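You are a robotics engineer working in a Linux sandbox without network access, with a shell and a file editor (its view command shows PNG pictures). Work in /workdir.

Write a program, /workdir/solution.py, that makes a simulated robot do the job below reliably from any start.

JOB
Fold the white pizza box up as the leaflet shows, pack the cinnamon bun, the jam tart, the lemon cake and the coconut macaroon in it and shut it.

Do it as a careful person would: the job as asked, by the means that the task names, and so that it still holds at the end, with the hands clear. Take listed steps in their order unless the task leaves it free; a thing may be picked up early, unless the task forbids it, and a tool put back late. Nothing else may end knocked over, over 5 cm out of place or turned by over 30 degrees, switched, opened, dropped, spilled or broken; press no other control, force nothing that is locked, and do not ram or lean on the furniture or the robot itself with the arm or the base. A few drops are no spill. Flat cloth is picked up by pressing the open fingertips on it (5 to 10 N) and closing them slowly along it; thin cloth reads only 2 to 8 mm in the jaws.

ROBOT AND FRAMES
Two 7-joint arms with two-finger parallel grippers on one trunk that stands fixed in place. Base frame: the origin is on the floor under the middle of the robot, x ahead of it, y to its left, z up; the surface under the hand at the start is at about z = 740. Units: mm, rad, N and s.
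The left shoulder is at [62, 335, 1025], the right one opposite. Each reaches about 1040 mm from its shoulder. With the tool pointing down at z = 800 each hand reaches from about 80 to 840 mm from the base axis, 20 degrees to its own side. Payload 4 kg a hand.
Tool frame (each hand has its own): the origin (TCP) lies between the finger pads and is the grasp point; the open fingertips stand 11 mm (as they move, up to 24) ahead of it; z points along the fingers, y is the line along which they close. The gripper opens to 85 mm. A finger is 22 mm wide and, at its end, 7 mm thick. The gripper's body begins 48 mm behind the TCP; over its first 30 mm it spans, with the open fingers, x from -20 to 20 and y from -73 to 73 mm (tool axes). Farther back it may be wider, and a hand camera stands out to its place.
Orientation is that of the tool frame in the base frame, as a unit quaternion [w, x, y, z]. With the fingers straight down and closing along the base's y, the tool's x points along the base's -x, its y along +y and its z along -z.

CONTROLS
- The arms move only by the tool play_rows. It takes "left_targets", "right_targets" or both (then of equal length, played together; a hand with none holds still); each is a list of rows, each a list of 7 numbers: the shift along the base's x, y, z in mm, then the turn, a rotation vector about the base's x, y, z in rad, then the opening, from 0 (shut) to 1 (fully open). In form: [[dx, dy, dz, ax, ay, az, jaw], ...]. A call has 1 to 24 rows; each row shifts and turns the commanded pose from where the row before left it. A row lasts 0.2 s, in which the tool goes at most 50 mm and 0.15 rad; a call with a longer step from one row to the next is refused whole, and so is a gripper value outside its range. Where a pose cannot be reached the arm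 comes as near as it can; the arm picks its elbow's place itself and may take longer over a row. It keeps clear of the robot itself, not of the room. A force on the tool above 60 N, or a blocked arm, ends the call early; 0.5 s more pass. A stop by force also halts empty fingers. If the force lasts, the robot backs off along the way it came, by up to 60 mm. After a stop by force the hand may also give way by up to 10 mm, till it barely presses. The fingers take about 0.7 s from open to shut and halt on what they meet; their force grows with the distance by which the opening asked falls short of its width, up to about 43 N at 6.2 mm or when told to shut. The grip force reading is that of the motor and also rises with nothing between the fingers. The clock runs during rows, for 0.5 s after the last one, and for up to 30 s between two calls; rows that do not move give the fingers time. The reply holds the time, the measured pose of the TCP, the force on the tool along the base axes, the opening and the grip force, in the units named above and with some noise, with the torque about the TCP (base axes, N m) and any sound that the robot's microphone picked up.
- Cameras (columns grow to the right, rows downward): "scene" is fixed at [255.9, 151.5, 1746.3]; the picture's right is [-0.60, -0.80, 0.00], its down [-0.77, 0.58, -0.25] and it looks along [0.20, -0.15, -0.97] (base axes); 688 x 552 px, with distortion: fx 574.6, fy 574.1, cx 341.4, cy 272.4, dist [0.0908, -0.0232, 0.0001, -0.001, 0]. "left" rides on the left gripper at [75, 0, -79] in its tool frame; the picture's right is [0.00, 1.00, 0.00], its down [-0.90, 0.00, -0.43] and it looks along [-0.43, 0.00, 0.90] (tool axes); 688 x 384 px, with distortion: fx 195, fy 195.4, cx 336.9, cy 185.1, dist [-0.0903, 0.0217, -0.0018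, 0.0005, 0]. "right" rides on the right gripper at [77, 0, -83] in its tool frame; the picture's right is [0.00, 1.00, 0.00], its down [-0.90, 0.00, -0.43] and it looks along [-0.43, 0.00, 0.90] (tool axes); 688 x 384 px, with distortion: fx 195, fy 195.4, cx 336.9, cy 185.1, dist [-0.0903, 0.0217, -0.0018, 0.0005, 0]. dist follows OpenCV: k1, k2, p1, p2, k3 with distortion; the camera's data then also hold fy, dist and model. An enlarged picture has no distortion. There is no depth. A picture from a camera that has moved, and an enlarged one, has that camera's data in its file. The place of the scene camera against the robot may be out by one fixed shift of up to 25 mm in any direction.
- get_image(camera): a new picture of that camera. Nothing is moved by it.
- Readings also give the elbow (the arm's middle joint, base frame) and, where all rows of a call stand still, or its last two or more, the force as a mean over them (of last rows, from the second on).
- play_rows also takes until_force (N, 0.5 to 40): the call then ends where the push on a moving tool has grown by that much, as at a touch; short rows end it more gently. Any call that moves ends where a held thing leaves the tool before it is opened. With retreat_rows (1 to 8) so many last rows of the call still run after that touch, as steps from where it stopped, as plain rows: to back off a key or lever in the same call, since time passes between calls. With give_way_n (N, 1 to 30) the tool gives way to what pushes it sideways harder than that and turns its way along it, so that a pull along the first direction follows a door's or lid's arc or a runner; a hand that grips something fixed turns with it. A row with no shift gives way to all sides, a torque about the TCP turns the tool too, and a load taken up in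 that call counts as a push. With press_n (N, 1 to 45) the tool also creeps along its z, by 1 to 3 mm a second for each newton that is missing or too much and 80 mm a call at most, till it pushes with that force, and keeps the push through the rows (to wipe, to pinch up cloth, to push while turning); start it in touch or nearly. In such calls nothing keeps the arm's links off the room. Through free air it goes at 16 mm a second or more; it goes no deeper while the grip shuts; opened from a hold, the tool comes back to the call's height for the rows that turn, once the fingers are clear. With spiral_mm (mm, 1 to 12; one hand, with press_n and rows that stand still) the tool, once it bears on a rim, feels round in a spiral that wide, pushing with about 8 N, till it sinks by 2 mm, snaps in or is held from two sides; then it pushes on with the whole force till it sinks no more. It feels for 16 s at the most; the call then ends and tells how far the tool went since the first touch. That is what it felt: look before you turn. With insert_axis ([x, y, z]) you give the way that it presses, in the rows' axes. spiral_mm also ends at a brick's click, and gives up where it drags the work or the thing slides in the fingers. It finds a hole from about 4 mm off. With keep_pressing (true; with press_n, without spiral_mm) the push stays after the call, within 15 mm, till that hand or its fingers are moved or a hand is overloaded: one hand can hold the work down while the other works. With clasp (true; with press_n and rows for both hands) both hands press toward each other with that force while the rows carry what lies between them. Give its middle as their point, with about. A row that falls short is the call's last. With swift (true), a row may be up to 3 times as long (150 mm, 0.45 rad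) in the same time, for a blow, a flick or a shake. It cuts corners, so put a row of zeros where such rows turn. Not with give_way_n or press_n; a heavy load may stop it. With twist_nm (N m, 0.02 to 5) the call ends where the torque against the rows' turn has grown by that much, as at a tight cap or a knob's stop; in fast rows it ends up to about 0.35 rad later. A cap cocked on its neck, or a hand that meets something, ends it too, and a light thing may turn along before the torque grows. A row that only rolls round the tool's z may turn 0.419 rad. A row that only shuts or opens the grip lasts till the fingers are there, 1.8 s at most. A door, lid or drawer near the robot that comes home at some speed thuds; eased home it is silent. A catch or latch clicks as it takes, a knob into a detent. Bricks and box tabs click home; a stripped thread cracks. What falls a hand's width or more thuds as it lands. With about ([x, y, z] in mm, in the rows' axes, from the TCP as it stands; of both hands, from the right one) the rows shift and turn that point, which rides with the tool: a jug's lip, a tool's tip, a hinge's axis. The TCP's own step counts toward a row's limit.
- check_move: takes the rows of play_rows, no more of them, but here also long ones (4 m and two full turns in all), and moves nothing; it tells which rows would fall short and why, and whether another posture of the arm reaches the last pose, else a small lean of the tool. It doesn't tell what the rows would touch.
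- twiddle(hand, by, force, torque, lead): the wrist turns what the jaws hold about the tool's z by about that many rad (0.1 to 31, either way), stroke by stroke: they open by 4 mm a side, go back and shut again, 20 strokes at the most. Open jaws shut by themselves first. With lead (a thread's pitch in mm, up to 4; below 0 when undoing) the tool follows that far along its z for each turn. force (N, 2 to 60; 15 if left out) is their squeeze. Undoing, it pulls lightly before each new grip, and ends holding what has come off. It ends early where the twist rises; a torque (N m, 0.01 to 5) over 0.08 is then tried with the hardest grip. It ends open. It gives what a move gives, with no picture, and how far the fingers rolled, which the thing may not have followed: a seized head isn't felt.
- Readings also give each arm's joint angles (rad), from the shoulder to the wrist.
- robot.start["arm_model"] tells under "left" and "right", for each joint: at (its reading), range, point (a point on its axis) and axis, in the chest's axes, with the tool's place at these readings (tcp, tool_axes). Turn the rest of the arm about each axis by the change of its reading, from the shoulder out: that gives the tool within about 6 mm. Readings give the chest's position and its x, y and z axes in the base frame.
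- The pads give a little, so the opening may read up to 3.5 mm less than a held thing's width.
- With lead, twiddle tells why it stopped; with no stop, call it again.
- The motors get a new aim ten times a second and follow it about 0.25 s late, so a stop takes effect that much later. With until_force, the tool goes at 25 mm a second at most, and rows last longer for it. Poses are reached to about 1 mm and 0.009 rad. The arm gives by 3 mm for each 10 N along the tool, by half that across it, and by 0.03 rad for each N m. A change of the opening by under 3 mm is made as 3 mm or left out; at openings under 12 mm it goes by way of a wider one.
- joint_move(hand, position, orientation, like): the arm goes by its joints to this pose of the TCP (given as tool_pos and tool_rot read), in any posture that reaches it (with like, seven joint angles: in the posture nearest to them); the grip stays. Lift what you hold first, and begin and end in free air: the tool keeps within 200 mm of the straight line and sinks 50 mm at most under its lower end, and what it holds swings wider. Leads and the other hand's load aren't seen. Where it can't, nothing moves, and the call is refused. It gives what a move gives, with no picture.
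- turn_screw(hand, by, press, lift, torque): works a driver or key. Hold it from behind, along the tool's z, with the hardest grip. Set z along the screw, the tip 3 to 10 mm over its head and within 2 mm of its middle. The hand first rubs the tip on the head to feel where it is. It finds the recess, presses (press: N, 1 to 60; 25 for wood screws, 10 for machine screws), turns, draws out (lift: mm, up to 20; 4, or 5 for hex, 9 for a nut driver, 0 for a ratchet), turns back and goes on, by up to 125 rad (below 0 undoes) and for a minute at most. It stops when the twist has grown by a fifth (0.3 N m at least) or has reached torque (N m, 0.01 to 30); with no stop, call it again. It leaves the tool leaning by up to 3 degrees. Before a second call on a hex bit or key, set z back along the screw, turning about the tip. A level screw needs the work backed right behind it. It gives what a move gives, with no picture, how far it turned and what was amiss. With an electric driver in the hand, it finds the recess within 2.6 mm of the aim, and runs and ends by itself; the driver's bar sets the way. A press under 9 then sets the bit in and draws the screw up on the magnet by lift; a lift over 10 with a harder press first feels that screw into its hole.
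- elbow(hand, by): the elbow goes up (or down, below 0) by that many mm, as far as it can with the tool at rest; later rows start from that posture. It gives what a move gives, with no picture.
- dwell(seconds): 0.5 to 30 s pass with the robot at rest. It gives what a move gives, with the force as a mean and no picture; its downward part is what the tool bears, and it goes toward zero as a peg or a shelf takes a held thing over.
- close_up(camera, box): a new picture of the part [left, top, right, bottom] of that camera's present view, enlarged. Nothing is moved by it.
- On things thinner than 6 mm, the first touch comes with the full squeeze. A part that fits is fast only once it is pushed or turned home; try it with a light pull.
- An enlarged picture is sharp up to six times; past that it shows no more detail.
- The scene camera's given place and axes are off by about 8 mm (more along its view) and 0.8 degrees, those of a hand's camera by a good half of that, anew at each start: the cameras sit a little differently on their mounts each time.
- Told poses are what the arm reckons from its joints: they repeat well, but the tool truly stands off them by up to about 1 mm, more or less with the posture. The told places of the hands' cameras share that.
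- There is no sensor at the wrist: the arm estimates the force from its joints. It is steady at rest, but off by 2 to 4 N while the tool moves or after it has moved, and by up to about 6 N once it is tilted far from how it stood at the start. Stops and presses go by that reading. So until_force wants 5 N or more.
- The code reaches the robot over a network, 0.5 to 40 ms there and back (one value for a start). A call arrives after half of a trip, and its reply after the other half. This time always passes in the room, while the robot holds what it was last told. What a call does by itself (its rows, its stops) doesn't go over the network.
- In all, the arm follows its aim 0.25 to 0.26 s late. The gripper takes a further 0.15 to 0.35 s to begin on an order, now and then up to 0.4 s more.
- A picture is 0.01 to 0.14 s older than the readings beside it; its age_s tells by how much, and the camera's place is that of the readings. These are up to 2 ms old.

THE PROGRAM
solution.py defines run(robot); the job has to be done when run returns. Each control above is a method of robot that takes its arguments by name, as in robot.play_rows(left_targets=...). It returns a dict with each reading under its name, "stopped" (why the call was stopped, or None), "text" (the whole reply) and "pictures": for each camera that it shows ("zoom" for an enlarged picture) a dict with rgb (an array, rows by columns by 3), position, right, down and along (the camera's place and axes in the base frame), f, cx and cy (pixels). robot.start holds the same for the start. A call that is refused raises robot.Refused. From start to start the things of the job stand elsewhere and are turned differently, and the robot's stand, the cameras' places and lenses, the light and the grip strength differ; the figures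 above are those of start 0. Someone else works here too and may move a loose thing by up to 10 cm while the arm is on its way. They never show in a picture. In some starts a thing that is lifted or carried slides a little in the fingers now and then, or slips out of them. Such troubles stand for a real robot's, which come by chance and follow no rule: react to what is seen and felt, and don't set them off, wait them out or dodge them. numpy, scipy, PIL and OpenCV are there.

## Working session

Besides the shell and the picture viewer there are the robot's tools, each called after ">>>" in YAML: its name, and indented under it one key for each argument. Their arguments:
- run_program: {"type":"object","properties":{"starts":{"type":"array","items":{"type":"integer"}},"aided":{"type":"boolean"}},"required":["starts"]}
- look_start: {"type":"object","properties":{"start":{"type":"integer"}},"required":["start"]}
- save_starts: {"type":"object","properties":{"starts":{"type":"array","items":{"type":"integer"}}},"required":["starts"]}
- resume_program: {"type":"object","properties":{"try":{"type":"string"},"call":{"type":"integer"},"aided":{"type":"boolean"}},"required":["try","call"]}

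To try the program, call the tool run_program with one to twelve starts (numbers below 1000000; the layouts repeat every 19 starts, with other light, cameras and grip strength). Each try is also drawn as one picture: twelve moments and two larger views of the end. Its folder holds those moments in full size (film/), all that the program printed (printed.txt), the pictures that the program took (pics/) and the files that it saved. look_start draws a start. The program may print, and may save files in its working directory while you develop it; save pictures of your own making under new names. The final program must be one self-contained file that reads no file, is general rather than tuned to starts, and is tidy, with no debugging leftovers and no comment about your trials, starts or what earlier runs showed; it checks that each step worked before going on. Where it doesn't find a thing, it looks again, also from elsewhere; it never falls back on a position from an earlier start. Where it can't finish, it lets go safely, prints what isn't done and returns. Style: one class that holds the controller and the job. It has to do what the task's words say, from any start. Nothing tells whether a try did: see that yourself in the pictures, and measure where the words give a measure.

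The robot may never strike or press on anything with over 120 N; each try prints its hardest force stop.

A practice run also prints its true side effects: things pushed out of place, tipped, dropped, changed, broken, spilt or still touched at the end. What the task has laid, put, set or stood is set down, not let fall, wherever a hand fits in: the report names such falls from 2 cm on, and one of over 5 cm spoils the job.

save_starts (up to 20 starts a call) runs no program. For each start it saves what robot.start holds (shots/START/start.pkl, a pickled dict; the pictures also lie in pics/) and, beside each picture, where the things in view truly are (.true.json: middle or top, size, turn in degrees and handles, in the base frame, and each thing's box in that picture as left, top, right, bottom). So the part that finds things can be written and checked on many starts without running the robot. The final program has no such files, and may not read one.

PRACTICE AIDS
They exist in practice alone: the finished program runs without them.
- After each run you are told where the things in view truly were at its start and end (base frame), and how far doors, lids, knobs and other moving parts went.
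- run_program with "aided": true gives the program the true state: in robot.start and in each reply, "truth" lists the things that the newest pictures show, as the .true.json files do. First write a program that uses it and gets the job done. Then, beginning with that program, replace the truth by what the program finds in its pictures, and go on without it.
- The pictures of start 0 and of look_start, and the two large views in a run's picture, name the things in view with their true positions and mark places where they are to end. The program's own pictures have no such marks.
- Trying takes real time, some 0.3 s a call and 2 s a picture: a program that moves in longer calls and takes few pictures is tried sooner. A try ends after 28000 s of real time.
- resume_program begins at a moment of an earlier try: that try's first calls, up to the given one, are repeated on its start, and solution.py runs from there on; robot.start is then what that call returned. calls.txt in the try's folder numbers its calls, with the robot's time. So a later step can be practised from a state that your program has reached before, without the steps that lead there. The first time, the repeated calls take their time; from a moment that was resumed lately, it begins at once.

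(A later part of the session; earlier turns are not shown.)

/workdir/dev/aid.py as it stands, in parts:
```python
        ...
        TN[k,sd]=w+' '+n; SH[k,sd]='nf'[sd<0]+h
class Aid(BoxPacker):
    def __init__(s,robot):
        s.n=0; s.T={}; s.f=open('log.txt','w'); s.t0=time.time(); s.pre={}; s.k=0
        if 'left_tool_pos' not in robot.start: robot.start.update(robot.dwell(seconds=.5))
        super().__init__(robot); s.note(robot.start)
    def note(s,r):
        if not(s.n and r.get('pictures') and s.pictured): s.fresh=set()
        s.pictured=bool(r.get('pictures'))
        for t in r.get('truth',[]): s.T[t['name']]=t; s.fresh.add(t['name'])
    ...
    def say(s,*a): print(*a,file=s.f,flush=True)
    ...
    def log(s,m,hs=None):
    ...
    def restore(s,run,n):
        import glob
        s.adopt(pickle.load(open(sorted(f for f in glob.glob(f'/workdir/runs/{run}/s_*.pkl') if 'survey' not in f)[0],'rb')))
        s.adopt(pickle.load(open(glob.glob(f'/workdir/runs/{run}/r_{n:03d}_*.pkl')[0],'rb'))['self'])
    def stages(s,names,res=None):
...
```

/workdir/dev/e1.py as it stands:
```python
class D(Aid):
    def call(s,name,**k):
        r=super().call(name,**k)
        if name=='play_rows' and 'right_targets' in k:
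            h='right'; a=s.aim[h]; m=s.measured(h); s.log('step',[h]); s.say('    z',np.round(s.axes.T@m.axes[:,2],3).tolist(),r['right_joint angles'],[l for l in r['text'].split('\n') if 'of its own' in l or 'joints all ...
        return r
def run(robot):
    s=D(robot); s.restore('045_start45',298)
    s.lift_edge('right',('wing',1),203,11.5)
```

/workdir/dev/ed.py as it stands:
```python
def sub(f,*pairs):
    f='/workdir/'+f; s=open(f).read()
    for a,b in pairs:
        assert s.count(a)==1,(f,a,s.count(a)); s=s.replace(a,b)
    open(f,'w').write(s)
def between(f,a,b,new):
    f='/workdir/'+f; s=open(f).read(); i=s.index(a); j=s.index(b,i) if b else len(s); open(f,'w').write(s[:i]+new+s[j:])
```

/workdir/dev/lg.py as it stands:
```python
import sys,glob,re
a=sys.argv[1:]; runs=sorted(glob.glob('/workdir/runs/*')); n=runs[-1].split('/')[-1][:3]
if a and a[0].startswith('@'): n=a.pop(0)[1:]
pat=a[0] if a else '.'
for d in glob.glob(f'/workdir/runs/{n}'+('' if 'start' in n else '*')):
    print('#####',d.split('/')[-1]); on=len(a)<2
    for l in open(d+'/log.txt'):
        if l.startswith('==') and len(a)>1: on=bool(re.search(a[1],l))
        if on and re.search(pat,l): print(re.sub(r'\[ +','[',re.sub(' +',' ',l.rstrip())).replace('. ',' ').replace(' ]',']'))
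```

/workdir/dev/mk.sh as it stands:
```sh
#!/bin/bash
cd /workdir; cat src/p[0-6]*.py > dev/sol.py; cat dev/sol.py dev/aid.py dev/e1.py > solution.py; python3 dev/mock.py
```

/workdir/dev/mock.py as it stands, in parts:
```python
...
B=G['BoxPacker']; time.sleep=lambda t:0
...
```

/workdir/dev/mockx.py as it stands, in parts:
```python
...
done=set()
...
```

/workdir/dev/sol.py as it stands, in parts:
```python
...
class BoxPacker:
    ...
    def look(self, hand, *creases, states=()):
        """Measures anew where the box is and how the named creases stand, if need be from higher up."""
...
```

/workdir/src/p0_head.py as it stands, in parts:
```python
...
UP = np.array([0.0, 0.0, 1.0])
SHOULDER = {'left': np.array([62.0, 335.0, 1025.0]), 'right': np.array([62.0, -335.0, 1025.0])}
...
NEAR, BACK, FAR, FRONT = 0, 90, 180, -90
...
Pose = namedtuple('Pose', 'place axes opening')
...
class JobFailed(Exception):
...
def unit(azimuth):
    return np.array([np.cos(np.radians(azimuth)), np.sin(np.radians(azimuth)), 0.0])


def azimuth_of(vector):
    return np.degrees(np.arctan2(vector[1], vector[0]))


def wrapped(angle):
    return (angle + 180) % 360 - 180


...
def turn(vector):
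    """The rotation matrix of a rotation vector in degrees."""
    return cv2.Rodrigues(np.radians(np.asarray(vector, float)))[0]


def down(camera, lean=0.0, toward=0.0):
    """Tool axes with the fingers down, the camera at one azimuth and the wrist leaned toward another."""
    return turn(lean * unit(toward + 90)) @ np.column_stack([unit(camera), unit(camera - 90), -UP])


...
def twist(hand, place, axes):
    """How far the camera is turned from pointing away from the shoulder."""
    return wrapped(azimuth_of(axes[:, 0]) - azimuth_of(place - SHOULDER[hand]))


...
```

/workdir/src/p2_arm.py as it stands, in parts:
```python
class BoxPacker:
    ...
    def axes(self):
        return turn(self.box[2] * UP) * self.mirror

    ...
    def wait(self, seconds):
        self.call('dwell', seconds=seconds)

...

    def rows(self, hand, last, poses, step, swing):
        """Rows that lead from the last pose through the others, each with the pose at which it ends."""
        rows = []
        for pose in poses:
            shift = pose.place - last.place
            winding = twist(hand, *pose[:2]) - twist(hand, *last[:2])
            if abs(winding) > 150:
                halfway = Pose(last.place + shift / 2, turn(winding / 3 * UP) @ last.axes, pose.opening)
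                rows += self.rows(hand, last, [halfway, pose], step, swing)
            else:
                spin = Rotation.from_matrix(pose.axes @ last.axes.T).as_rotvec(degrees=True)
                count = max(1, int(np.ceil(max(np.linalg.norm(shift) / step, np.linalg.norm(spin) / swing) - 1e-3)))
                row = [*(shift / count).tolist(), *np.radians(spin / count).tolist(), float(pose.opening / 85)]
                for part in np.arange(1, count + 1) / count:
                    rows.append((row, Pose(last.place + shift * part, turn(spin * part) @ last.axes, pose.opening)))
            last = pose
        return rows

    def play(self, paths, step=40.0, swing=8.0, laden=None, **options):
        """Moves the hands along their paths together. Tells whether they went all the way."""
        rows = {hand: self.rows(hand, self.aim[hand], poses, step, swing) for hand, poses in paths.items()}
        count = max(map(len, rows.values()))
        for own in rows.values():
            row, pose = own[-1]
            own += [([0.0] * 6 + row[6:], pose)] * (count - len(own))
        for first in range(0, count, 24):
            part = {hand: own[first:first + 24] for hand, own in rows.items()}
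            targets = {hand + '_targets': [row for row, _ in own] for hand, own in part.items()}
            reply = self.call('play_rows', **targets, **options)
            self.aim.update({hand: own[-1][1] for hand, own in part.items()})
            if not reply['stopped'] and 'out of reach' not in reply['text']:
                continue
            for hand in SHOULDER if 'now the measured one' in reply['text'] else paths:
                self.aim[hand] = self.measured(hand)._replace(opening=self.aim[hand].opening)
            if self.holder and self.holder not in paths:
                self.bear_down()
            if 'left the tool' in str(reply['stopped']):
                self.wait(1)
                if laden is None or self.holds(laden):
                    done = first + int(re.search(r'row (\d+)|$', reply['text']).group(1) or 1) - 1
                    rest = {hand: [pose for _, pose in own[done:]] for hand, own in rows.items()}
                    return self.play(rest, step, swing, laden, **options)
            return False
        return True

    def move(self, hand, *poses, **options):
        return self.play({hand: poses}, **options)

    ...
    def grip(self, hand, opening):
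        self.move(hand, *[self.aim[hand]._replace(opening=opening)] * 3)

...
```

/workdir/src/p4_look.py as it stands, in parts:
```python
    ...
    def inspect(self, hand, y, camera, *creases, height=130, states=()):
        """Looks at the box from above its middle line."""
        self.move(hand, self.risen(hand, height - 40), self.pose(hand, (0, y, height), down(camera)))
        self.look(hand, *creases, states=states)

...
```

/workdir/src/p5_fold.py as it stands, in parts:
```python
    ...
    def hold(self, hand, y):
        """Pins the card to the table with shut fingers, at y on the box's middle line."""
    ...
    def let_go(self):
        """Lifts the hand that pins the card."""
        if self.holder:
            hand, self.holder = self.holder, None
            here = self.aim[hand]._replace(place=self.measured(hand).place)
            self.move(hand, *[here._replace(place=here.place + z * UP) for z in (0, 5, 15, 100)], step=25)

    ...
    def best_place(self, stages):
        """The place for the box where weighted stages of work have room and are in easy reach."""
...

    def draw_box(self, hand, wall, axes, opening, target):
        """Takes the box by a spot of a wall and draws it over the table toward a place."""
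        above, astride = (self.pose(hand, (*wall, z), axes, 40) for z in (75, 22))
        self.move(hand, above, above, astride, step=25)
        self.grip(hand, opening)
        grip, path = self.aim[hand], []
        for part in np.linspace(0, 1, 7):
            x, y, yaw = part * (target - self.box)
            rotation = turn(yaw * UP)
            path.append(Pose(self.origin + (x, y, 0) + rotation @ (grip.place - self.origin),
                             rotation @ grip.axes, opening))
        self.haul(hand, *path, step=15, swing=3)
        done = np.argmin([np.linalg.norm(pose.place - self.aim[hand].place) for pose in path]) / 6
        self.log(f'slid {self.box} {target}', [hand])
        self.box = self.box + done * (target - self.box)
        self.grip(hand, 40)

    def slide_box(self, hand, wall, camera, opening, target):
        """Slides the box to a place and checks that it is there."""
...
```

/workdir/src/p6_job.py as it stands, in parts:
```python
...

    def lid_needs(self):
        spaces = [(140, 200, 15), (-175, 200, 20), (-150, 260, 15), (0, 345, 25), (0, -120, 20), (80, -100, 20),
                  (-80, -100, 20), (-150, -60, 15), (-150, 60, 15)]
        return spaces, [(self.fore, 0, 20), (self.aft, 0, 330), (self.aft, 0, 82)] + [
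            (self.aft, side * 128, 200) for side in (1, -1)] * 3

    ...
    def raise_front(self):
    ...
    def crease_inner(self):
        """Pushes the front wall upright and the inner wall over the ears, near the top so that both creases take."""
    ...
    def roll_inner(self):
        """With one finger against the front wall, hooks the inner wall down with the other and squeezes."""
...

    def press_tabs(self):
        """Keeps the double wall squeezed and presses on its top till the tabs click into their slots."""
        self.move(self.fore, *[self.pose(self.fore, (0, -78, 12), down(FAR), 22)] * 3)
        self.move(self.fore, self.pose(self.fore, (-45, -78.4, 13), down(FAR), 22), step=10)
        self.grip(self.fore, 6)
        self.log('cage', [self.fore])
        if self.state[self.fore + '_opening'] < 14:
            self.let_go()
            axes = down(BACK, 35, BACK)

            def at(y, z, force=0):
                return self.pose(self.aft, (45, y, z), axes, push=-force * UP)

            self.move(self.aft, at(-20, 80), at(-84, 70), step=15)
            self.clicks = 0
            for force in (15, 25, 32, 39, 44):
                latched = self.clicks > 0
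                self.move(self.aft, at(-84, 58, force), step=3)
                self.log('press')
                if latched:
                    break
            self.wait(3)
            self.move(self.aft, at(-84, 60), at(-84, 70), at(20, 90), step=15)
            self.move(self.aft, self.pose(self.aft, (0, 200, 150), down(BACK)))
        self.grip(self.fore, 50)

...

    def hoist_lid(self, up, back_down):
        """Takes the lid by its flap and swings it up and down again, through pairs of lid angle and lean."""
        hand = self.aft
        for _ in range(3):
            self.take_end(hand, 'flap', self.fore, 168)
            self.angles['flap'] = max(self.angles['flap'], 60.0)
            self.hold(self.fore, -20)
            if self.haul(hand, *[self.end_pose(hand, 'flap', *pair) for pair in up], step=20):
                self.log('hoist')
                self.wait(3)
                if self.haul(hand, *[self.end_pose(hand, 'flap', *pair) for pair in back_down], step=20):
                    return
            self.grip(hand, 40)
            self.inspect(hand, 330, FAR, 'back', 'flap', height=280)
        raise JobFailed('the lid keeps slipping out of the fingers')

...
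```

```bash
cd /workdir && cat src/p1_model.py src/p3_eye.py; cat dev/mock.py
```

```text
def inside(outline, points):
    """Which of the plane's points lie in the polygon."""
    x, y = points[..., 0], points[..., 1]
    odd = np.zeros(x.shape, bool)
    for (x0, y0), (x1, y1) in zip(outline, outline[1:] + outline[:1]):
        if y0 != y1:
            odd ^= ((y0 > y) != (y1 > y)) & (x < x0 + (y - y0) * (x1 - x0) / (y1 - y0))
    return odd


def edge_spots():
    """Spots along the panels' edges: panel, place, outward direction, neighbouring panel and whether it's a crease."""
    spots = []
    outlines = [panel.outline for panel in PANELS.values()]
    for number, corners in enumerate(map(np.array, outlines)):
        for start, end in zip(corners, np.roll(corners, -1, 0)):
            count = int(np.linalg.norm(end - start) / 4)
            out = unit(azimuth_of(end - start) - 90)
            for index in range(count):
                place = np.append(start + (end - start) * (index + 0.5) / count, CARD / 2)
                mate = next((n for n, outline in enumerate(outlines) if inside(outline, place + 4.5 * out)), number)
                crease = bool(inside(outlines[mate], place + 0.5 * out))
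                if not crease or index % 2:
                    spots.append((number, place, out, mate, crease))
    return [np.array(column) for column in zip(*spots)]


EDGE_PANEL, EDGE_PLACE, EDGE_OUT, EDGE_MATE, EDGE_CREASE = edge_spots()


def sample(image, pixels):
    """The image's values at pixel places (column, row), blended between pixels."""
    flat = np.ascontiguousarray(pixels, np.float32).reshape(len(pixels), -1, 2)
    values = cv2.remap(image, flat, None, cv2.INTER_LINEAR, borderMode=cv2.BORDER_REPLICATE)
    return values.reshape(pixels.shape[:-1] + image.shape[2:])


def tints(rgb):
    """How much redder than green and how much greener than blue colours are, whatever their brightness."""
    return -np.diff(np.log(rgb + 12), axis=-1)


def level_grid(low, high, pitch, height):
    """Points of the base frame on a level plane, indexed by x and y."""
    x, y = np.meshgrid(np.arange(low[0], high[0], pitch), np.arange(low[1], high[1], pitch), indexing='ij')
    return np.stack([x, y, np.full(x.shape, TABLE + height)], -1)


    # ---------------------------------------------------------------- cameras

    def picture(self, hand, part=None):
        """A view from the hand's camera once the arm has come to rest, or a close-up of a part of it."""
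        time.sleep(0.3)
        if part:
            picture = self.call('close_up', camera=hand, box=part)['pictures']['zoom']
        else:
            picture = self.call('get_image', camera=hand)['pictures'][hand]
        return self.view_of(hand, picture, {each: self.measured(each) for each in SHOULDER})

    def zoomed(self, view, point):
        """A close-up of the surroundings of a point in a view just taken."""
        middle = self.project(view, point).clip((110, 80), np.array(view['rgb'].shape[1::-1]) - (110, 80))
        return self.picture(view['hand'], [int(edge) for edge in (*middle - (110, 80), *middle + (110, 80))])

    @staticmethod
    def view_of(hand, picture, tools):
        """A picture with what is needed to measure in it; balls stand for the hands that hide things."""
        balls = []
        for each, (place, axes, opening) in tools.items():
            half, tip = opening / 2, tip_length(opening)
            finger = ((half + 4, 6, 14), (half + 8, 26, 16), (half + 17, 49, 20), (half / 2 + 12, 70, 24),
                      (half / 2 + 38, 70, 22), (52, 89, 20))
            own = [(0, side * y, tip - back, radius) for y, back, radius in finger for side in (1, -1)]
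            if each != hand:
                own += [(0, 0, z, 54) for z in range(-90, -340, -40)] + [(80, 0, -100, 32)]
            balls += [(place + axes @ ball[:3], ball[3]) for ball in own]
        rgb = cv2.GaussianBlur(picture['rgb'].astype(np.float32), (0, 0), 0.7)
        frame = np.column_stack([picture[axis] for axis in ('right', 'down', 'along')])
        return {'dist': np.zeros(5), 'fy': picture['f'], **picture,
                'hand': hand, 'tool': tools[hand][1], 'balls': balls, 'rgb': rgb, 'frame': frame}

    def camera(self, view):
        """Place and axes of a view's camera, corrected for how it sits on its mount."""
        shift, spin = self.mount[view['hand']].reshape(2, 3) @ view['tool'].T
        return view['position'] + shift, turn(spin) @ view['frame']

    def project(self, view, points):
        place, frame = self.camera(view)
        seen = (points - place) @ frame
        depth = np.maximum(seen[..., 2], 0.3 * np.linalg.norm(seen, axis=-1))
        x, y = seen[..., 0] / depth, seen[..., 1] / depth
        k1, k2, p1, p2, k3 = view['dist']
        r2 = x * x + y * y
        scale = 1 + r2 * (k1 + r2 * (k2 + r2 * k3))
        return np.stack([view['cx'] + view['f'] * (x * scale + 2 * p1 * x * y + p2 * (r2 + 2 * x * x)),
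                         view['cy'] + view['fy'] * (y * scale + 2 * p2 * x * y + p1 * (r2 + 2 * y * y))], -1)

    def in_sight(self, view, points):
        """Which points lie in the picture and are hidden by neither hand."""
        place, frame = self.camera(view)
        pixels = self.project(view, points)
        distance = np.linalg.norm(points - place, axis=-1)
        ray = (points - place) / distance[..., None]
        shown = (ray @ frame[:, 2] > 0.35) & (pixels > 4).all(-1)
        shown &= (pixels < np.array(view['rgb'].shape[1::-1]) - 5).all(-1)
        for middle, radius in view['balls']:
            along = ray @ (middle - place)
            shown &= (along < 0) | (along > distance) | (np.sum((middle - place) ** 2) - along ** 2 > radius ** 2)
        return shown

    def panel_places(self):
        """Rotations and shifts that take the panels from the flat blank to the base frame."""
        rotations, shifts = map(np.array, zip(*folded(self.angles).values()))
        return self.axes @ rotations, self.origin + shifts @ self.axes.T

    def outline(self, *names):
        """The corners of panels, in the box frame."""
        places = folded(self.angles)
        return np.array([places[name][0] @ (x, y, CARD / 2) + places[name][1]
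                         for name in names for x, y in PANELS[name].outline])

    def edges(self, view):
        """The edge spots on the faces turned to the camera, their outward directions and normals, and which show."""
        rotations, shifts = self.panel_places()
        own = rotations[EDGE_PANEL]
        points = np.einsum('nij,nj->ni', own, EDGE_PLACE) + shifts[EDGE_PANEL]
        outs, normals = np.einsum('nij,nj->ni', own, EDGE_OUT), own[:, :, 2]
        sight = (view['position'] - points) / np.linalg.norm(view['position'] - points, axis=1, keepdims=True)
        facing = np.sum(normals * sight, 1)
        bent = np.sum(normals * rotations[EDGE_MATE, :, 2], 1) < 0.8
        plain = (EDGE_MATE == EDGE_PANEL) | bent & ~(EDGE_CREASE & (facing > 0))
        plain &= abs(np.sum(np.cross(normals, outs) * sight, 1)) < 0.95
        return points + CARD / 2 * np.sign(facing)[:, None] * normals, outs, normals, plain

    def edges_shown(self, view):
        """The edge spots that a view should show, and how."""
        points, outs, normals, plain = self.edges(view)
        eye = self.camera(view)[0]
        numbers = np.flatnonzero(self.in_sight(view, points) & plain)
        for number, (panel, rotation, shift) in enumerate(zip(PANELS.values(), *self.panel_places())):
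            start = (points[numbers] - shift) @ rotation - UP * CARD / 2
            end = (eye - shift) @ rotation - UP * CARD / 2
            part = start[:, 2] / (start[:, 2] - end[2] + 1e-9)
            crossing = inside(panel.outline, start + (end - start) * part[:, None])
            numbers = numbers[~(crossing & (part > 0) & (part < 1) & (EDGE_PANEL[numbers] != number))]
        points, outs, normals = points[numbers], outs[numbers], normals[numbers]
        pixels = self.project(view, points)
        along = self.project(view, points + np.cross(normals, outs)) - pixels
        across = along[:, ::-1] * [1, -1] / (np.linalg.norm(along, axis=1, keepdims=True) + 1e-9)
        across *= np.sign(np.sum((self.project(view, points + outs) - pixels) * across, 1, keepdims=True))
        sight = eye - points
        cut = ~EDGE_CREASE[numbers]
        fluted = cut & (view['f'] * CARD * np.sum(outs * sight, 1) > 1.2 * np.sum(sight ** 2, 1))
        return Edges(numbers, pixels, along, across, fluted, fluted | cut & (normals[:, 2] > 0.95))

    @staticmethod
    def steps(view, edges, span):
        """Offsets across each edge, and by what share of its brightness the picture changes at each."""
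        offsets = np.arange(-span - 1, span + 1.1, 0.5)
        line = edges.pixels[:, None] + offsets[:, None] * edges.across[:, None]
        along = edges.along * np.where(edges.fluted, 2, 0.7)[:, None]
        beside = np.array([sample(view['rgb'], line + aside * along[:, None]) for aside in range(-3, 4)])
        profile = np.where(edges.fluted[:, None], np.sort(beside[..., 2], 0)[:2].mean(0), beside[..., 0].mean(0))
        light = ndimage.maximum_filter1d(profile, 9, axis=1)[:, 2:-2]
        fall = (profile[:, :-4] - profile[:, 4:]) / (light + 20)
        return offsets[2:-2], np.where(edges.darkens[:, None], fall, abs(fall))

    def match(self, view, span):
        """Looks for each shown edge spot within span pixels: the spots, their offsets and their weights."""
        edges = self.edges_shown(view)
        if not len(edges.numbers):
            return edges, np.zeros(0), np.zeros(0)
        offsets, fall = self.steps(view, edges, span)
        best = np.argmax(fall * (1 - 0.5 * (offsets / span) ** 2), 1).clip(1, len(offsets) - 2)
        around = (best[:, None] + np.arange(-3, 4)).clip(0, len(offsets) - 1)
        peak = np.take_along_axis(fall, around, 1)
        share = np.maximum(peak - 0.6 * peak.max(1, keepdims=True), 1e-9)
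        offset = np.sum(share * offsets[around], 1) / share.sum(1)
        return edges, offset, np.clip(peak[:, 3] / 0.05 - 0.8, 0, 1) * (abs(offset) < span - 0.6)

    def agreement(self, view):
        """For each edge spot that a view should show, how well it does, from 0 to 1."""
        _, offset, weight = self.match(view, 3)
        return weight * np.clip(2.2 - abs(offset), 0, 1)

    def fit(self, views, loose=(), mounts=False, spans=(10, 6, 4, 3)):
        """Fits the box's place, its bent or loose creases and maybe the camera mounts to the edges in the views."""
        hands = list(SHOULDER) if mounts else []
        creases = [name for name, angle in self.angles.items() if abs(angle) > 3 or name in loose]
        first = np.concatenate([self.box, [self.angles[name] for name in creases], *[self.mount[h] for h in hands]])
        leeway = np.array([3, 3, 1] + [3 if name in loose else 0.4 for name in creases]
                          + ([4] * 3 + [0.6] * 3) * len(hands))

        def take(values):
            self.box = values[:3].copy()
            self.angles.update(zip(creases, values[3:]))
            self.mount.update(zip(hands, values[3 + len(creases):].reshape(-1, 6).copy()))

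        def misses(values):
            take(values)
            return np.concatenate([
                np.sum((self.project(view, self.edges(view)[0][edges.numbers]) - edges.pixels) * edges.across, 1)
                - offset for view, (edges, offset, _) in zip(views, matches)])

        values = first.copy()
        for span in spans:
            matches = [self.match(view, span) for view in views]
            weight = np.concatenate([match[2] for match in matches])
            miss = misses(values)
            slopes = np.column_stack([(misses(values + nudge) - miss) / 1e-4 for nudge in 1e-4 * np.eye(len(values))])
            weight *= abs(slopes).max(1, initial=0) < 100
            change = np.zeros(len(values))
            for width in np.geomspace(span, 1.0, 8):
                trust = weight / (1 + ((miss + slopes @ change) / width) ** 2) ** 2
                change = np.linalg.solve((slopes.T * trust) @ slopes + np.diag(leeway ** -2.0),
                                         (first - values) / leeway ** 2 - (slopes.T * trust) @ miss)
            values = values + change
            take(values)

    def search(self, views, low, high, yaws):
        """Sets the box where, between two corners of the table, the views show the most of its level edges."""
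        self.box = np.zeros(3)
        points, outs, normals, plain = self.edges({'position': 1e4 * UP})
        along = np.cross(outs, normals)
        level = (abs(along[:, 2]) < 0.2) & plain
        level &= EDGE_CREASE | (np.arange(len(level)) % 2 == 0)
        ground, rim = (level & (abs(points[:, 2] - TABLE - height) < 5) for height in (CARD, 50))
        layers = []
        for height, power, chosen, ways in ((CARD, 1, ground & ~EDGE_CREASE & (normals[:, 2] > 0.95), -outs),
                                            (CARD, 2, ground & EDGE_CREASE, np.cross(along, UP)),
                                            (50, 2, rim, np.cross(along, UP))):
            if chosen.any():
                field = self.edge_field(views, level_grid(np.subtract(low, 340), np.add(high, 340), 2, height), power)
                layers.append((field, power, points[chosen, :2] @ (1, 1j), ways[chosen, :2] @ (1, 1j)))
        rows, columns = (np.subtract(high, low) // 4).astype(int)
        best = -np.inf
        for yaw in yaws:
            spin = np.exp(1j * np.radians(yaw))
            score = np.zeros((rows, columns), np.complex64)
            for field, power, spots, ways in layers:
                for cell, way in zip((spots * spin / 4 + 85.5 + 85.5j).tolist(), (ways * spin).conj().tolist()):
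                    i, j = int(cell.real), int(cell.imag)
                    score += way ** power * field[i:i + rows, j:j + columns]
            if score.real.max() > best:
                best = score.real.max()
                self.box = np.array([*(low + 4.0 * np.array(np.unravel_index(score.real.argmax(), score.shape))), yaw])

    def edge_field(self, views, grid, power):
        """Where the views show edges on a level grid: the way to the brighter side, as a complex number's power."""
        field, count = 0, 0
        for view in views:
            shown = self.in_sight(view, grid[::2, ::2])
            shade = cv2.GaussianBlur(np.log(sample(view['rgb'], self.project(view, grid))[..., 0] + 20), (0, 0), 1)
            rise = np.gradient(shade, axis=0) + 1j * np.gradient(shade, axis=1)
            rise = np.exp(1j * power * np.angle(rise)) * np.clip(abs(rise) / 0.04 - 0.6, 0, 1)
            rise = cv2.GaussianBlur(np.dstack([rise.real, rise.imag]), (0, 0), 1.5)[::2, ::2] @ (1, 1j)
            field, count = field + rise * shown, count + shown
        return (field / np.maximum(count, 1)).astype(np.complex64)

    def chart(self, views):
        """Maps how far each spot of the table is from its edge and from other things, and what lies on the blank."""
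        grid = level_grid(CHART_LOW, CHART_HIGH, CHART_PITCH, 0)
        covered = np.any([inside(panel.outline, (grid - self.origin) @ self.axes) for panel in PANELS.values()], 0)
        bare, seen, plain = np.zeros((3, *covered.shape), bool)
        for view in views:
            ray = view['position'] - grid
            shown = self.in_sight(view, grid) & (ray[..., 2] > 0.45 * np.linalg.norm(ray, axis=-1))
            card = shown & ndimage.binary_erosion(covered, iterations=3)
            if card.sum() > 100:
                colour = np.log(sample(cv2.GaussianBlur(view['rgb'], (0, 0), 1.2), self.project(view, grid)) + 5)
                red, green, blue = np.moveaxis(colour - np.median(colour[card], 0), -1, 0)
                bare |= shown & (2 * green - red - blue > 0.09) & (green - red > 0.01) & (green > -1.2)
                plain |= shown & (red > -1.6) & (np.hypot(red - green, green - blue) < 0.4)
                seen |= shown & (red > -1.6)
        bare = ndimage.binary_closing(ndimage.binary_opening(bare, iterations=2), iterations=2)
        labels = ndimage.label(bare)[0]
        around = ndimage.binary_dilation(covered, iterations=4)
        bare = np.isin(labels, np.flatnonzero(np.bincount(labels[around & bare]) > 40))
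        table = np.zeros(bare.shape, np.uint8)
        cv2.fillConvexPoly(table, cv2.convexHull(np.argwhere(bare)[:, ::-1].astype(np.int32)), 1)
        free = ndimage.binary_closing(bare | covered, iterations=3) & (table > 0)
        labels = ndimage.label(ndimage.binary_opening(seen & ~plain & (table > 0), iterations=2))[0]
        things = (labels > 0) & (np.bincount(labels.ravel())[labels] > 300)
        if (things & around).any():
            distance = CHART_PITCH * ndimage.distance_transform_edt(~(things & around))
            free &= distance > 35
            distance[ndimage.binary_dilation(around, iterations=2) | ~ndimage.binary_erosion(things, iterations=4)] += 1e3
            self.burden = grid[np.unravel_index(distance.argmin(), distance.shape)]
        self.room = CHART_PITCH * (ndimage.distance_transform_edt(free) - ndimage.distance_transform_edt(~free))
import os,sys,runpy
sys.path.insert(0,'/workdir/dev')
from rec import *
from scipy.spatial.transform import Rotation as Rot
os.makedirs('/tmp/mock',exist_ok=True); os.chdir('/tmp/mock')
G=runpy.run_path('/workdir/solution.py'); G=dict(G); R=load('033_start4')
import json
class Mock:
    class Refused(Exception): pass
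    def __init__(s):
        s.start=pickle.load(open('/workdir/shots/4/start.pkl','rb')); s.s=dict(s.start); s.s.pop('pictures'); s.s['text']=''
        s.start['truth']=[t for c in('scene','left','right') for t in json.load(open(f'/workdir/shots/4/pics/000_{c}.true.json'))['things']]; s.i={'left':0,'right':0}
    def play_rows(s,**k):
        json.dumps(k)
        for h in('left','right'):
            rows=k.get(h+'_targets')
            if rows is None: continue
            assert 1<=len(rows)<=24
            for r in rows:
                assert np.linalg.norm(r[:3])<=50 and np.linalg.norm(r[3:6])<=.15 and 0<=r[6]<=1,r
                s.s[h+'_tool_pos']=list(np.add(s.s[h+'_tool_pos'],r[:3])); s.s[h+'_tool_rot']=np.roll((Rot.from_rotvec(r[3:6])*Rot.from_quat(np.roll(s.s[h+'_tool_rot'],-1))).as_quat(),1); s.s[h+'_opening']=max(2.8,r[6]*85)
            n=len(rows)
        s.s['time_s']+=.2*n+.5; return dict(s.s)
    def dwell(s,seconds): assert .5<=seconds<=30; s.s['time_s']+=seconds; return dict(s.s)
    def joint_move(s,hand,position,orientation,like): json.dumps([position,orientation,like]); s.s[hand+'_tool_pos']=position; s.s[hand+'_tool_rot']=orientation; return dict(s.s)
    def get_image(s,camera):
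        L=[r for r in R if r['hand']==camera]; s.i[camera]+=1; r=L[min(s.i[camera]-1,len(L)-1)]
        return dict(text='',stopped=None,pictures={camera:{k:r[k] for k in s.start['pictures']['left']}})
    def close_up(s,camera,box): json.dumps(box); r=s.get_image(camera); r['pictures']={'zoom':{k:v for k,v in r['pictures'][camera].items() if k not in('dist','fy')}}; return r
B=G['BoxPacker']; time.sleep=lambda t:0
exec(open('/workdir/dev/mockx.py').read())
G['Dry']=type('Dry',(G.get('Truth',B),),X)
d=G['Dry'](Mock())
if 'Truth' in G:
    d.stages(G['ALL']); L=open('log.txt').read(); print(L[L.find('FAILED'):] if 'FAILED' in L else L.split('\n')[-2],d.n,d.k)
else: d.work(); print('ok')
```

```bash
cd /workdir && cat dev/ed.py dev/mockx.py && python3 - <<'EOF'
import sys; sys.path.insert(0,'dev')
from ed import *
sub('p0_head', ("return wrapped(azimuth_of(axes[:, 0]) - azimuth_of(place - SHOULDER[hand]))","return azimuth_of(axes[:, 0]) - azimuth_of(place - SHOULDER[hand])")) if False else None
EOF
grep -n "wrapped\|twist(" src/*.py
```

```text
def sub(f,*pairs):
    f='/workdir/'+f; s=open(f).read()
    for a,b in pairs:
        assert s.count(a)==1,(f,a,s.count(a)); s=s.replace(a,b)
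    open(f,'w').write(s)
def between(f,a,b,new):
    f='/workdir/'+f; s=open(f).read(); i=s.index(a); j=s.index(b,i) if b else len(s); open(f,'w').write(s[:i]+new+s[j:])

def lift(s,hand,name,*a): B.lift_edge(s,hand,name,*a); s.angles[name]=25.
done=set()
def settle(s,views,creases=(),states=()):
    b,a=s.box,dict(s.angles); k=(len(creases),len(states))
    if k not in done: done.add(k); G.get('Aid',B).settle(s,views,creases,states)
    s.box,s.angles=b,dict(states[0]) if states else a; return True
def spot(s,view,p,middle,reach,shun=()):
    if (p.specks,reach) not in done: done.add((p.specks,reach)); B.spot_pastry(s,dict(view,f=999),p,middle,reach,shun)
    return (np.array([500,200,762.]) if reach>200 else middle),.9
def calibrate(s):
    b=s.box; v=B.calibrate(s); s.box=b; s.mount={h:np.zeros(6) for h in s.mount}; v=[B.view_of(r['hand'],r,r['tools']) for r in R[4:]]; s.fit(v,mounts=True); return v
X=dict(lift_edge=lift,settle=settle,spot_pastry=spot,calibrate=calibrate,holds=lambda s,h:True)
src/p0_head.py:85:def wrapped(angle):
src/p0_head.py:109:def twist(hand, place, axes):
src/p0_head.py:111:    return wrapped(azimuth_of(axes[:, 0]) - azimuth_of(place - SHOULDER[hand]))
src/p2_arm.py:73:        wound = twist(hand, point, axes)
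src/p2_arm.py:94:            winding = twist(hand, *pose[:2]) - twist(hand, *last[:2])
src/p2_arm.py:153:        like = [sign * np.radians(heading), 0.6, 0.0, 1.4, 0.0, 1.1, sign * np.radians(twist(hand, *pose[:2]))]
src/p4_look.py:28:            self.fore, self.aft = ('left', 'right') if abs(wrapped(self.box[2])) > 90 else ('right', 'left')
src/p6_job.py:45:            wound = abs(twist(self.aft, spot, self.axes @ down(BACK)))
```

```bash
cd /workdir && cp -r src src_045b && python3 - <<'EOF'
import sys; sys.path.insert(0,'dev')
from ed import *
sub('src/p0_head.py', ("return wrapped(azimuth_of(axes[:, 0]) - azimuth_of(place - SHOULDER[hand]))","return azimuth_of(axes[:, 0]) - azimuth_of(place - SHOULDER[hand])"),
 ('''def wrapped(angle):
    return (angle + 180) % 360 - 180


''',''))
sub('src/p4_look.py',("if abs(wrapped(self.box[2])) > 90 else","if unit(self.box[2])[0] < 0 else"))
sub('dev/aid.py',("class Aid(BoxPacker):","def wrapped(a): return (a+180)%360-180\nclass Aid(BoxPacker):"))
between('src/p2_arm.py','    def rows(','    def play(','''    @staticmethod
    def rows(last, poses, step, swing):
        """Rows that lead from the last pose through the others, each with the pose at which it ends."""
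        rows = []
        for pose in poses:
            shift = pose.place - last.place
            spin = Rotation.from_matrix(pose.axes @ last.axes.T).as_rotvec(degrees=True)
            count = max(1, int(np.ceil(max(np.linalg.norm(shift) / step, np.linalg.norm(spin) / swing) - 1e-3)))
            row = [*(shift / count).tolist(), *np.radians(spin / count).tolist(), float(pose.opening / 85)]
            for part in np.arange(1, count + 1) / count:
                rows.append((row, Pose(last.place + shift * part, turn(spin * part) @ last.axes, pose.opening)))
            last = pose
        return rows

''')
sub('src/p2_arm.py',("self.rows(hand, self.aim[hand], poses","self.rows(self.aim[hand], poses"))
sub('src/p5_fold.py',('''    def draw_box(self, hand, wall, axes, opening, target):
        """Takes the box by a spot of a wall and draws it over the table toward a place."""
        above, astride = (self.pose(hand, (*wall, z), axes, 40) for z in (75, 22))
        self.move(hand, above, above, astride, step=25)
''','''    def straddle(self, hand, wall, axes):
        """Lowers the open fingers on both sides of a spot of a wall."""
        self.move(hand, *[self.pose(hand, (*wall, z), axes, 40) for z in (75, 75, 22)], step=25)

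    def draw_box(self, hand, wall, axes, opening, target):
        """Takes the box by a spot of a wall and draws it over the table toward a place."""
        self.straddle(hand, wall, axes)
'''))
between('src/p6_job.py','    def press_tabs(','    def hoist_lid(','''    def clamp_front(self):
        """Squeezes the double wall beside its middle. Tells whether its two layers lie together."""
        def at(x, z, opening):
            return self.pose(self.fore, (x, -78.4, z), down(FAR), opening)

        self.move(self.fore, *[at(0, 12, 22)] * 3, step=10)
        for x, z in ((-45, 13), (-25, 24), (-45, 24)):
            self.move(self.fore, *[at(x, z, 22)] * 2, step=10)
            self.grip(self.fore, 6)
            self.log('cage', [self.fore])
            if self.state[self.fore + '_opening'] < 14 and x == -45:
                return True
            self.grip(self.fore, 26)
        return False

    def press_tabs(self):
        """Presses on the top of the clamped double wall till the tabs click into their slots."""
        def at(y, z, force=0):
            return self.pose(self.aft, (45, y, z), down(BACK, 35, BACK), push=-force * UP)

        self.let_go()
        self.move(self.aft, at(-20, 80), at(-84, 70), step=15)
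        for force in (15, 25, 32, 39, 44, 48):
            latched = self.clicks > 0
            self.move(self.aft, at(-84, 58, force), step=3)
            self.log('press')
            if latched:
                break
        self.wait(3)
        self.move(self.aft, at(-84, 60), at(-84, 70), at(20, 90), step=15)
        self.move(self.aft, self.pose(self.aft, (0, 200, 150), down(BACK)))

    def fold_front(self):
        """Rolls the front wall over the ears and latches it, then draws the box to a good place for the lid."""
        hand, wall = self.fore, (0, -78.4)
        self.raise_front()
        self.crease_inner()
        sprung = dict(self.angles, front=54.0, top=55.0, inner=50.0)
        upright = dict(self.angles, front=89.5, top=93.0, inner=86.0)
        upright.update({(kind, side): 90.0 for kind in ('side', 'front ear') for side in (1, -1)})
        self.clicks = 0
        for _ in range(4):
            if self.angles['front'] < 68:
                self.hold(self.aft, 30)
                self.roll_inner()
            else:
                self.slide_box(hand, wall, FAR, 5, self.best_place([(1, *self.latch_needs())]))
                self.straddle(hand, wall, down(FAR))
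            if self.clamp_front():
                self.press_tabs()
            self.grip(hand, 50)
            if self.clicks:
                self.inspect(hand, -60, FAR, states=[upright])
                self.slide_box(hand, wall, FAR, 5, self.best_place([(1, *self.lid_needs())]))
                return
            self.inspect(hand, -60, FAR, 'front', states=[upright, sprung])
        raise JobFailed('the tabs do not click into their slots')

''')
sub('src/p6_job.py',('''    def lid_needs(self):''','''    def latch_needs(self):
        spaces = [(x, y, 20) for x in (-60, 60) for y in (-120, -185)]
        return spaces, [(self.fore, -45, -80)] + [(self.aft, -70, -200)] * 5

    def lid_needs(self):'''))
EOF
echo "def run(robot): Aid(robot).stages(ALL)" > dev/e1.py; bash dev/mk.sh; sed -n 215,240p runs/045_start43/calls.txt | cut -c1-150; ls runs/045_start43 | grep '^r_2[0-3]'
```

```text
FAILED JobFailed('the tabs do not click into their slots')
real 11 sim 430.80000000000024
 309 69
215 384.6 s play_rows
216 384.9 s get_image
217 385.3 s get_image
218 389.7 s play_rows
219 391.8 s play_rows
220 393.5 s play_rows
221 395.5 s play_rows
222 397.4 s play_rows
223 398.7 s play_rows
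224 400.1 s play_rows
225 401.7 s play_rows
226 402.8 s play_rows
227 403.9 s play_rows
228 406.0 s play_rows
229 407.6 s play_rows
230 408.8 s play_rows
231 410.3 s dwell
232 411.2 s play_rows
233 412.7 s play_rows
234 415.7 s play_rows
235 417.5 s play_rows
236 417.9 s get_image
237 418.2 s get_image
238 421.6 s play_rows
239 425.3 s play_rows
240 427.9 s play_rows
r_205_l.pkl
r_206_r.pkl
r_216_l.pkl
r_217_r.pkl
r_236_l.pkl
r_237_r.pkl
```

```bash
cd /workdir && python3 - <<'EOF'
import sys; sys.path.insert(0,'dev')
from ed import *
sub('src/p6_job.py',('''        def at(x, z, opening):
            return self.pose(self.fore, (x, -78.4, z), down(FAR), opening)

        self.move(self.fore, *[at(0, 12, 22)] * 3, step=10)
        for x, z in ((-45, 13), (-25, 24), (-45, 24)):
            self.move(self.fore, *[at(x, z, 22)] * 2, step=10)
            self.grip(self.fore, 6)
            self.log('cage', [self.fore])
            if self.state[self.fore + '_opening'] < 14 and x == -45:
                return True
            self.grip(self.fore, 26)
        return False
''','''        def at(x, z):
            return self.pose(self.fore, (x, -78.4, z), down(FAR), 24)

        for start, end in ((at(0, 12), at(-45, 13)), (at(-45, 13), at(-45, 24))):
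            self.move(self.fore, start, start, start, end, step=10)
            self.grip(self.fore, 6)
            self.log('cage', [self.fore])
            if self.state[self.fore + '_opening'] < 14:
                return True
        return False
'''),('''                self.straddle(hand, wall, down(FAR))
''','''                self.straddle(hand, wall, down(FAR))
                self.grip(hand, 5)
'''))
sub('dev/mockx.py',("X=dict(","def press(s): B.press_tabs(s); s.clicks+='p' in done; done.add('p')\nX=dict(press_tabs=press,"))
EOF
bash dev/mk.sh
cat > dev/e1.py <<'EOF'
class D(Aid):
    first=True
    def raise_front(s): pass
    def crease_inner(s): pass
    def press_tabs(s):
        if s.first: s.first=False; s.say('skip press'); return
        super().press_tabs()
def run(robot):
    s=D(robot); s.restore('045_start43',217); s.look(s.fore,'front','inner')
    s.stages(['fold_front'])
EOF
cat dev/sol.py dev/aid.py dev/e1.py > solution.py
```

```text
FAILED JobFailed('the cinnamon bun does not get into its place')
real 15 sim 674.4000000000009
 495 129
```

>>> resume_program:
  try: "045_start43"
  call: 217
  aided: true

```text
start 43: the program ran to its end; ended at 483 s after 49 calls; force stops 0; side effects: none; picture: runs/047_start43/film.png
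truly, at the start (base frame, mm): white pizza box middle [417.0, -92.0, 741.0], turned 160.0 degrees; cinnamon bun middle [390.0, 277.0, 759.0], turned 28.0 degrees; white pizza box inside top [417.0, -93.0, 743.0], turned 160.0 degrees; jam tart middle [465.0, 316.0, 759.0], turned 108.0 degrees; lemon cake middle [351.0, 351.0, 760.0], turned -172.0 degrees; coconut macaroon middle [425.0, 390.0, 761.0], turned -92.0 degrees; white pizza box right front ear middle [360.0, 44.0, 741.0], turned to -0.0 degrees (shut 90.0, open 0.0); white pizza box front wall middle [454.0, 8.0, 741.0], turned to -0.0 degrees (shut 90.0, open 0.0); white pizza box wall top middle [464.0, 34.0, 741.0], turned to -0.0 degrees (shut 90.0, open 0.0); white pizza box right side middle [322.0, -57.0, 741.0], turned to -0.0 degrees (shut 90.0, open 0.0); white pizza box inner wall middle [473.0, 60.0, 741.0], turned to 0.0 degrees (shut 90.0, open 0.0); small cake board middle [408.0, 333.0, 744.0], turned -152.0 degrees; white pizza box left front ear middle [549.0, -26.0, 741.0], turned to -0.0 degrees (shut 90.0, open 0.0); white pizza box right back ear middle [286.0, -156.0, 741.0], turned to 0.0 degrees (shut 90.0, open 0.0); white pizza box left side middle [512.0, -127.0, 741.0], turned to -0.0 degrees (shut 90.0, open 0.0); white pizza box back wall middle [381.0, -192.0, 741.0], turned to -0.0 degrees (shut 90.0, open 0.0)
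truly, at the end (base frame, mm): white pizza box middle [418.0, 105.0, 742.0], turned 177.0 degrees; cinnamon bun middle [390.0, 277.0, 759.0], turned 28.0 degrees; white pizza box inside top [418.0, 104.0, 743.0], turned 177.0 degrees; jam tart middle [465.0, 316.0, 759.0], turned 108.0 degrees; lemon cake middle [351.0, 351.0, 760.0], turned -172.0 degrees; coconut macaroon middle [425.0, 390.0, 761.0], turned -92.0 degrees; white pizza box wall top middle [423.0, 184.0, 791.0], turned to 83.0 degrees (shut 90.0, open 0.0); white pizza box inner wall middle [422.0, 180.0, 767.0], turned to 96.1 degrees (shut 90.0, open 0.0); white pizza box front wall middle [423.0, 187.0, 766.0], turned to 89.5 degrees (shut 90.0, open 0.0); white pizza box right front ear middle [375.0, 186.0, 766.0], turned to 89.6 degrees (shut 90.0, open 0.0); white pizza box right side middle [342.0, 110.0, 766.0], turned to 90.0 degrees (shut 90.0, open 0.0); white pizza box left front ear middle [470.0, 181.0, 766.0], turned to 89.6 degrees (shut 90.0, open 0.0); white pizza box left side middle [495.0, 101.0, 766.0], turned to 90.0 degrees (shut 90.0, open 0.0); white pizza box right back ear middle [365.0, 31.0, 766.0], turned to 92.7 degrees (shut 90.0, open 0.0); white pizza box left back ear middle [463.0, 24.0, 766.0], turned to 89.3 degrees (shut 90.0, open 0.0); white pizza box back wall middle [412.0, -1.0, 742.0], turned to -0.0 degrees (shut 90.0, open 0.0)
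truly, parts that move: white pizza box right front ear turns from 90 (shut) to 0 (open) degrees: -0 at the start, -71.4 to 152.7 on the way, 89.6 at the end; white pizza box front wall turns from 90 (shut) to 0 (open) degrees: -0 at the start, -0 to 90.5 on the way, 89.5 at the end; white pizza box wall top turns from 90 (shut) to 0 (open) degrees: -0 at the start, -0 to 98 on the way, 83 at the end; white pizza box right side turns from 90 (shut) to 0 (open) degrees: -0 at the start, -0 to 158.7 on the way, 90 at the end; white pizza box inner wall turns from 90 (shut) to 0 (open) degrees: 0 at the start, -4.9 to 109.5 on the way, 96.1 at the end; white pizza box left front ear turns from 90 (shut) to 0 (open) degrees: -0 at the start, -73.4 to 147.9 on the way, 89.6 at the end; white pizza box right back ear turns from 90 (shut) to 0 (open) degrees: 0 at the start, -71.4 to 159.7 on the way, 92.7 at the end; white pizza box left side turns from 90 (shut) to 0 (open) degrees: -0 at the start, -0 to 159.3 on the way, 90 at the end
```

```bash
cd /workdir && python3 dev/lg.py
```

```text
##### 047_start43
219 see run 0.82 mv0 FW=53 IW=21 err(0.9,0.1,-0.2) IW-2
== fold_front call 219 t 385.3
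222 hook l[1.5 -68.5 61] P[0 2 0] w46.4/0.0 box(-1.0,-0.2,0.1) WT49 IW22
223 roll l[2.5 -63.1 44.5] P[-1 5 -3] w44.1/1.3 box(-0.9,-0.2,0.1) WT62 IW26
224 roll l[1.3 -68.4 30.4] P[0 6 -3] w30.0/3.8 box(-0.9,-0.1,0.1) WT92 IW39
225 roll l[0.8 -72.8 26.7] P[-1 5 -9] w22.1/5.3 box(-0.9,-0.1,0.1) WT98 IW51
226 deep l[-0.1 -72.5 17] P[-1 5 -13] w22.9/7.1 box(-0.9,-0.1,0.1) IW59
229 squeezed l[-0.1 -73.7 16.8] P[-1 0 -13] w21.2/24.8 box(-0.9,-0.1,0.2) FW89 WT95 IW65
231 cage l[-40.9 -76.7 12.3] P[-4 0 -5] w15.1/23.4 box(-1.1,-0.5,-0.2) WT74 IW97
233 cage l[-43.1 -78.8 21.6] P[-1 5 0] w10.5/10.0 box(-1.2,-0.5,-0.2) WT70 IW108
skip press
237 see fold_front 0.72 mv1 FW=80 err(0.6,0.3,0.1) FW-9 BAD
242 slid [417.7 17.2 173.4] [367.7 -62.8 180] l[51.9 8.1 18.2] P[2 2 0] w9.2/12.8 box(39.9,86.8,6.5) WT71
245 see slide_box 0.71 mv2 err(0.1,0.1,0.0) FW-9
249 cage l[-42.9 -78.2 10.9] P[0 1 -1] w9.2/10.0 box(-0.1,1.2,-0.0) WT77 IW103
 ! 252 play_rows ['fold_front', 'press_tabs', 'press_tabs'] ['heard: click, click']
252 press l[-42.5 -78.4 10.7] P[1 1 -1] w9.2/10.0 r[47.7 -83 57.4] P[1 1 -17] box(0.3,0.9,-0.2) WT80 IW100
253 press l[-42.5 -78.5 10.7] P[1 1 -1] w9.2/10.8 r[47.6 -81.3 55.9] P[3 -2 -26] box(0.3,0.9,-0.2)
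259 see fold_front 0.76 mv1 err(0.4,-0.6,0.0)
263 slid [367 -64.6 179.7] [417 105.4 177] l[-51.3 -248.7 18.5] P[0 -1 0] w9.7/18.2 box(-50.6,-169.8,-2.6) WT83 IW97
266 see slide_box 0.75 mv0 err(0.7,0.0,0.1)
real 156 sim 482.4
```

```bash
cd /workdir && sed -i 's/X=dict(press_tabs=press,/X=dict(carries=lambda s,p:B.carries(s,p) or True,press_tabs=press,/' dev/mockx.py && echo "def run(robot): Aid(robot).stages(ALL)" > dev/e1.py; bash dev/mk.sh
```

```text
real 25 sim 751.0000000000013 529 133
```

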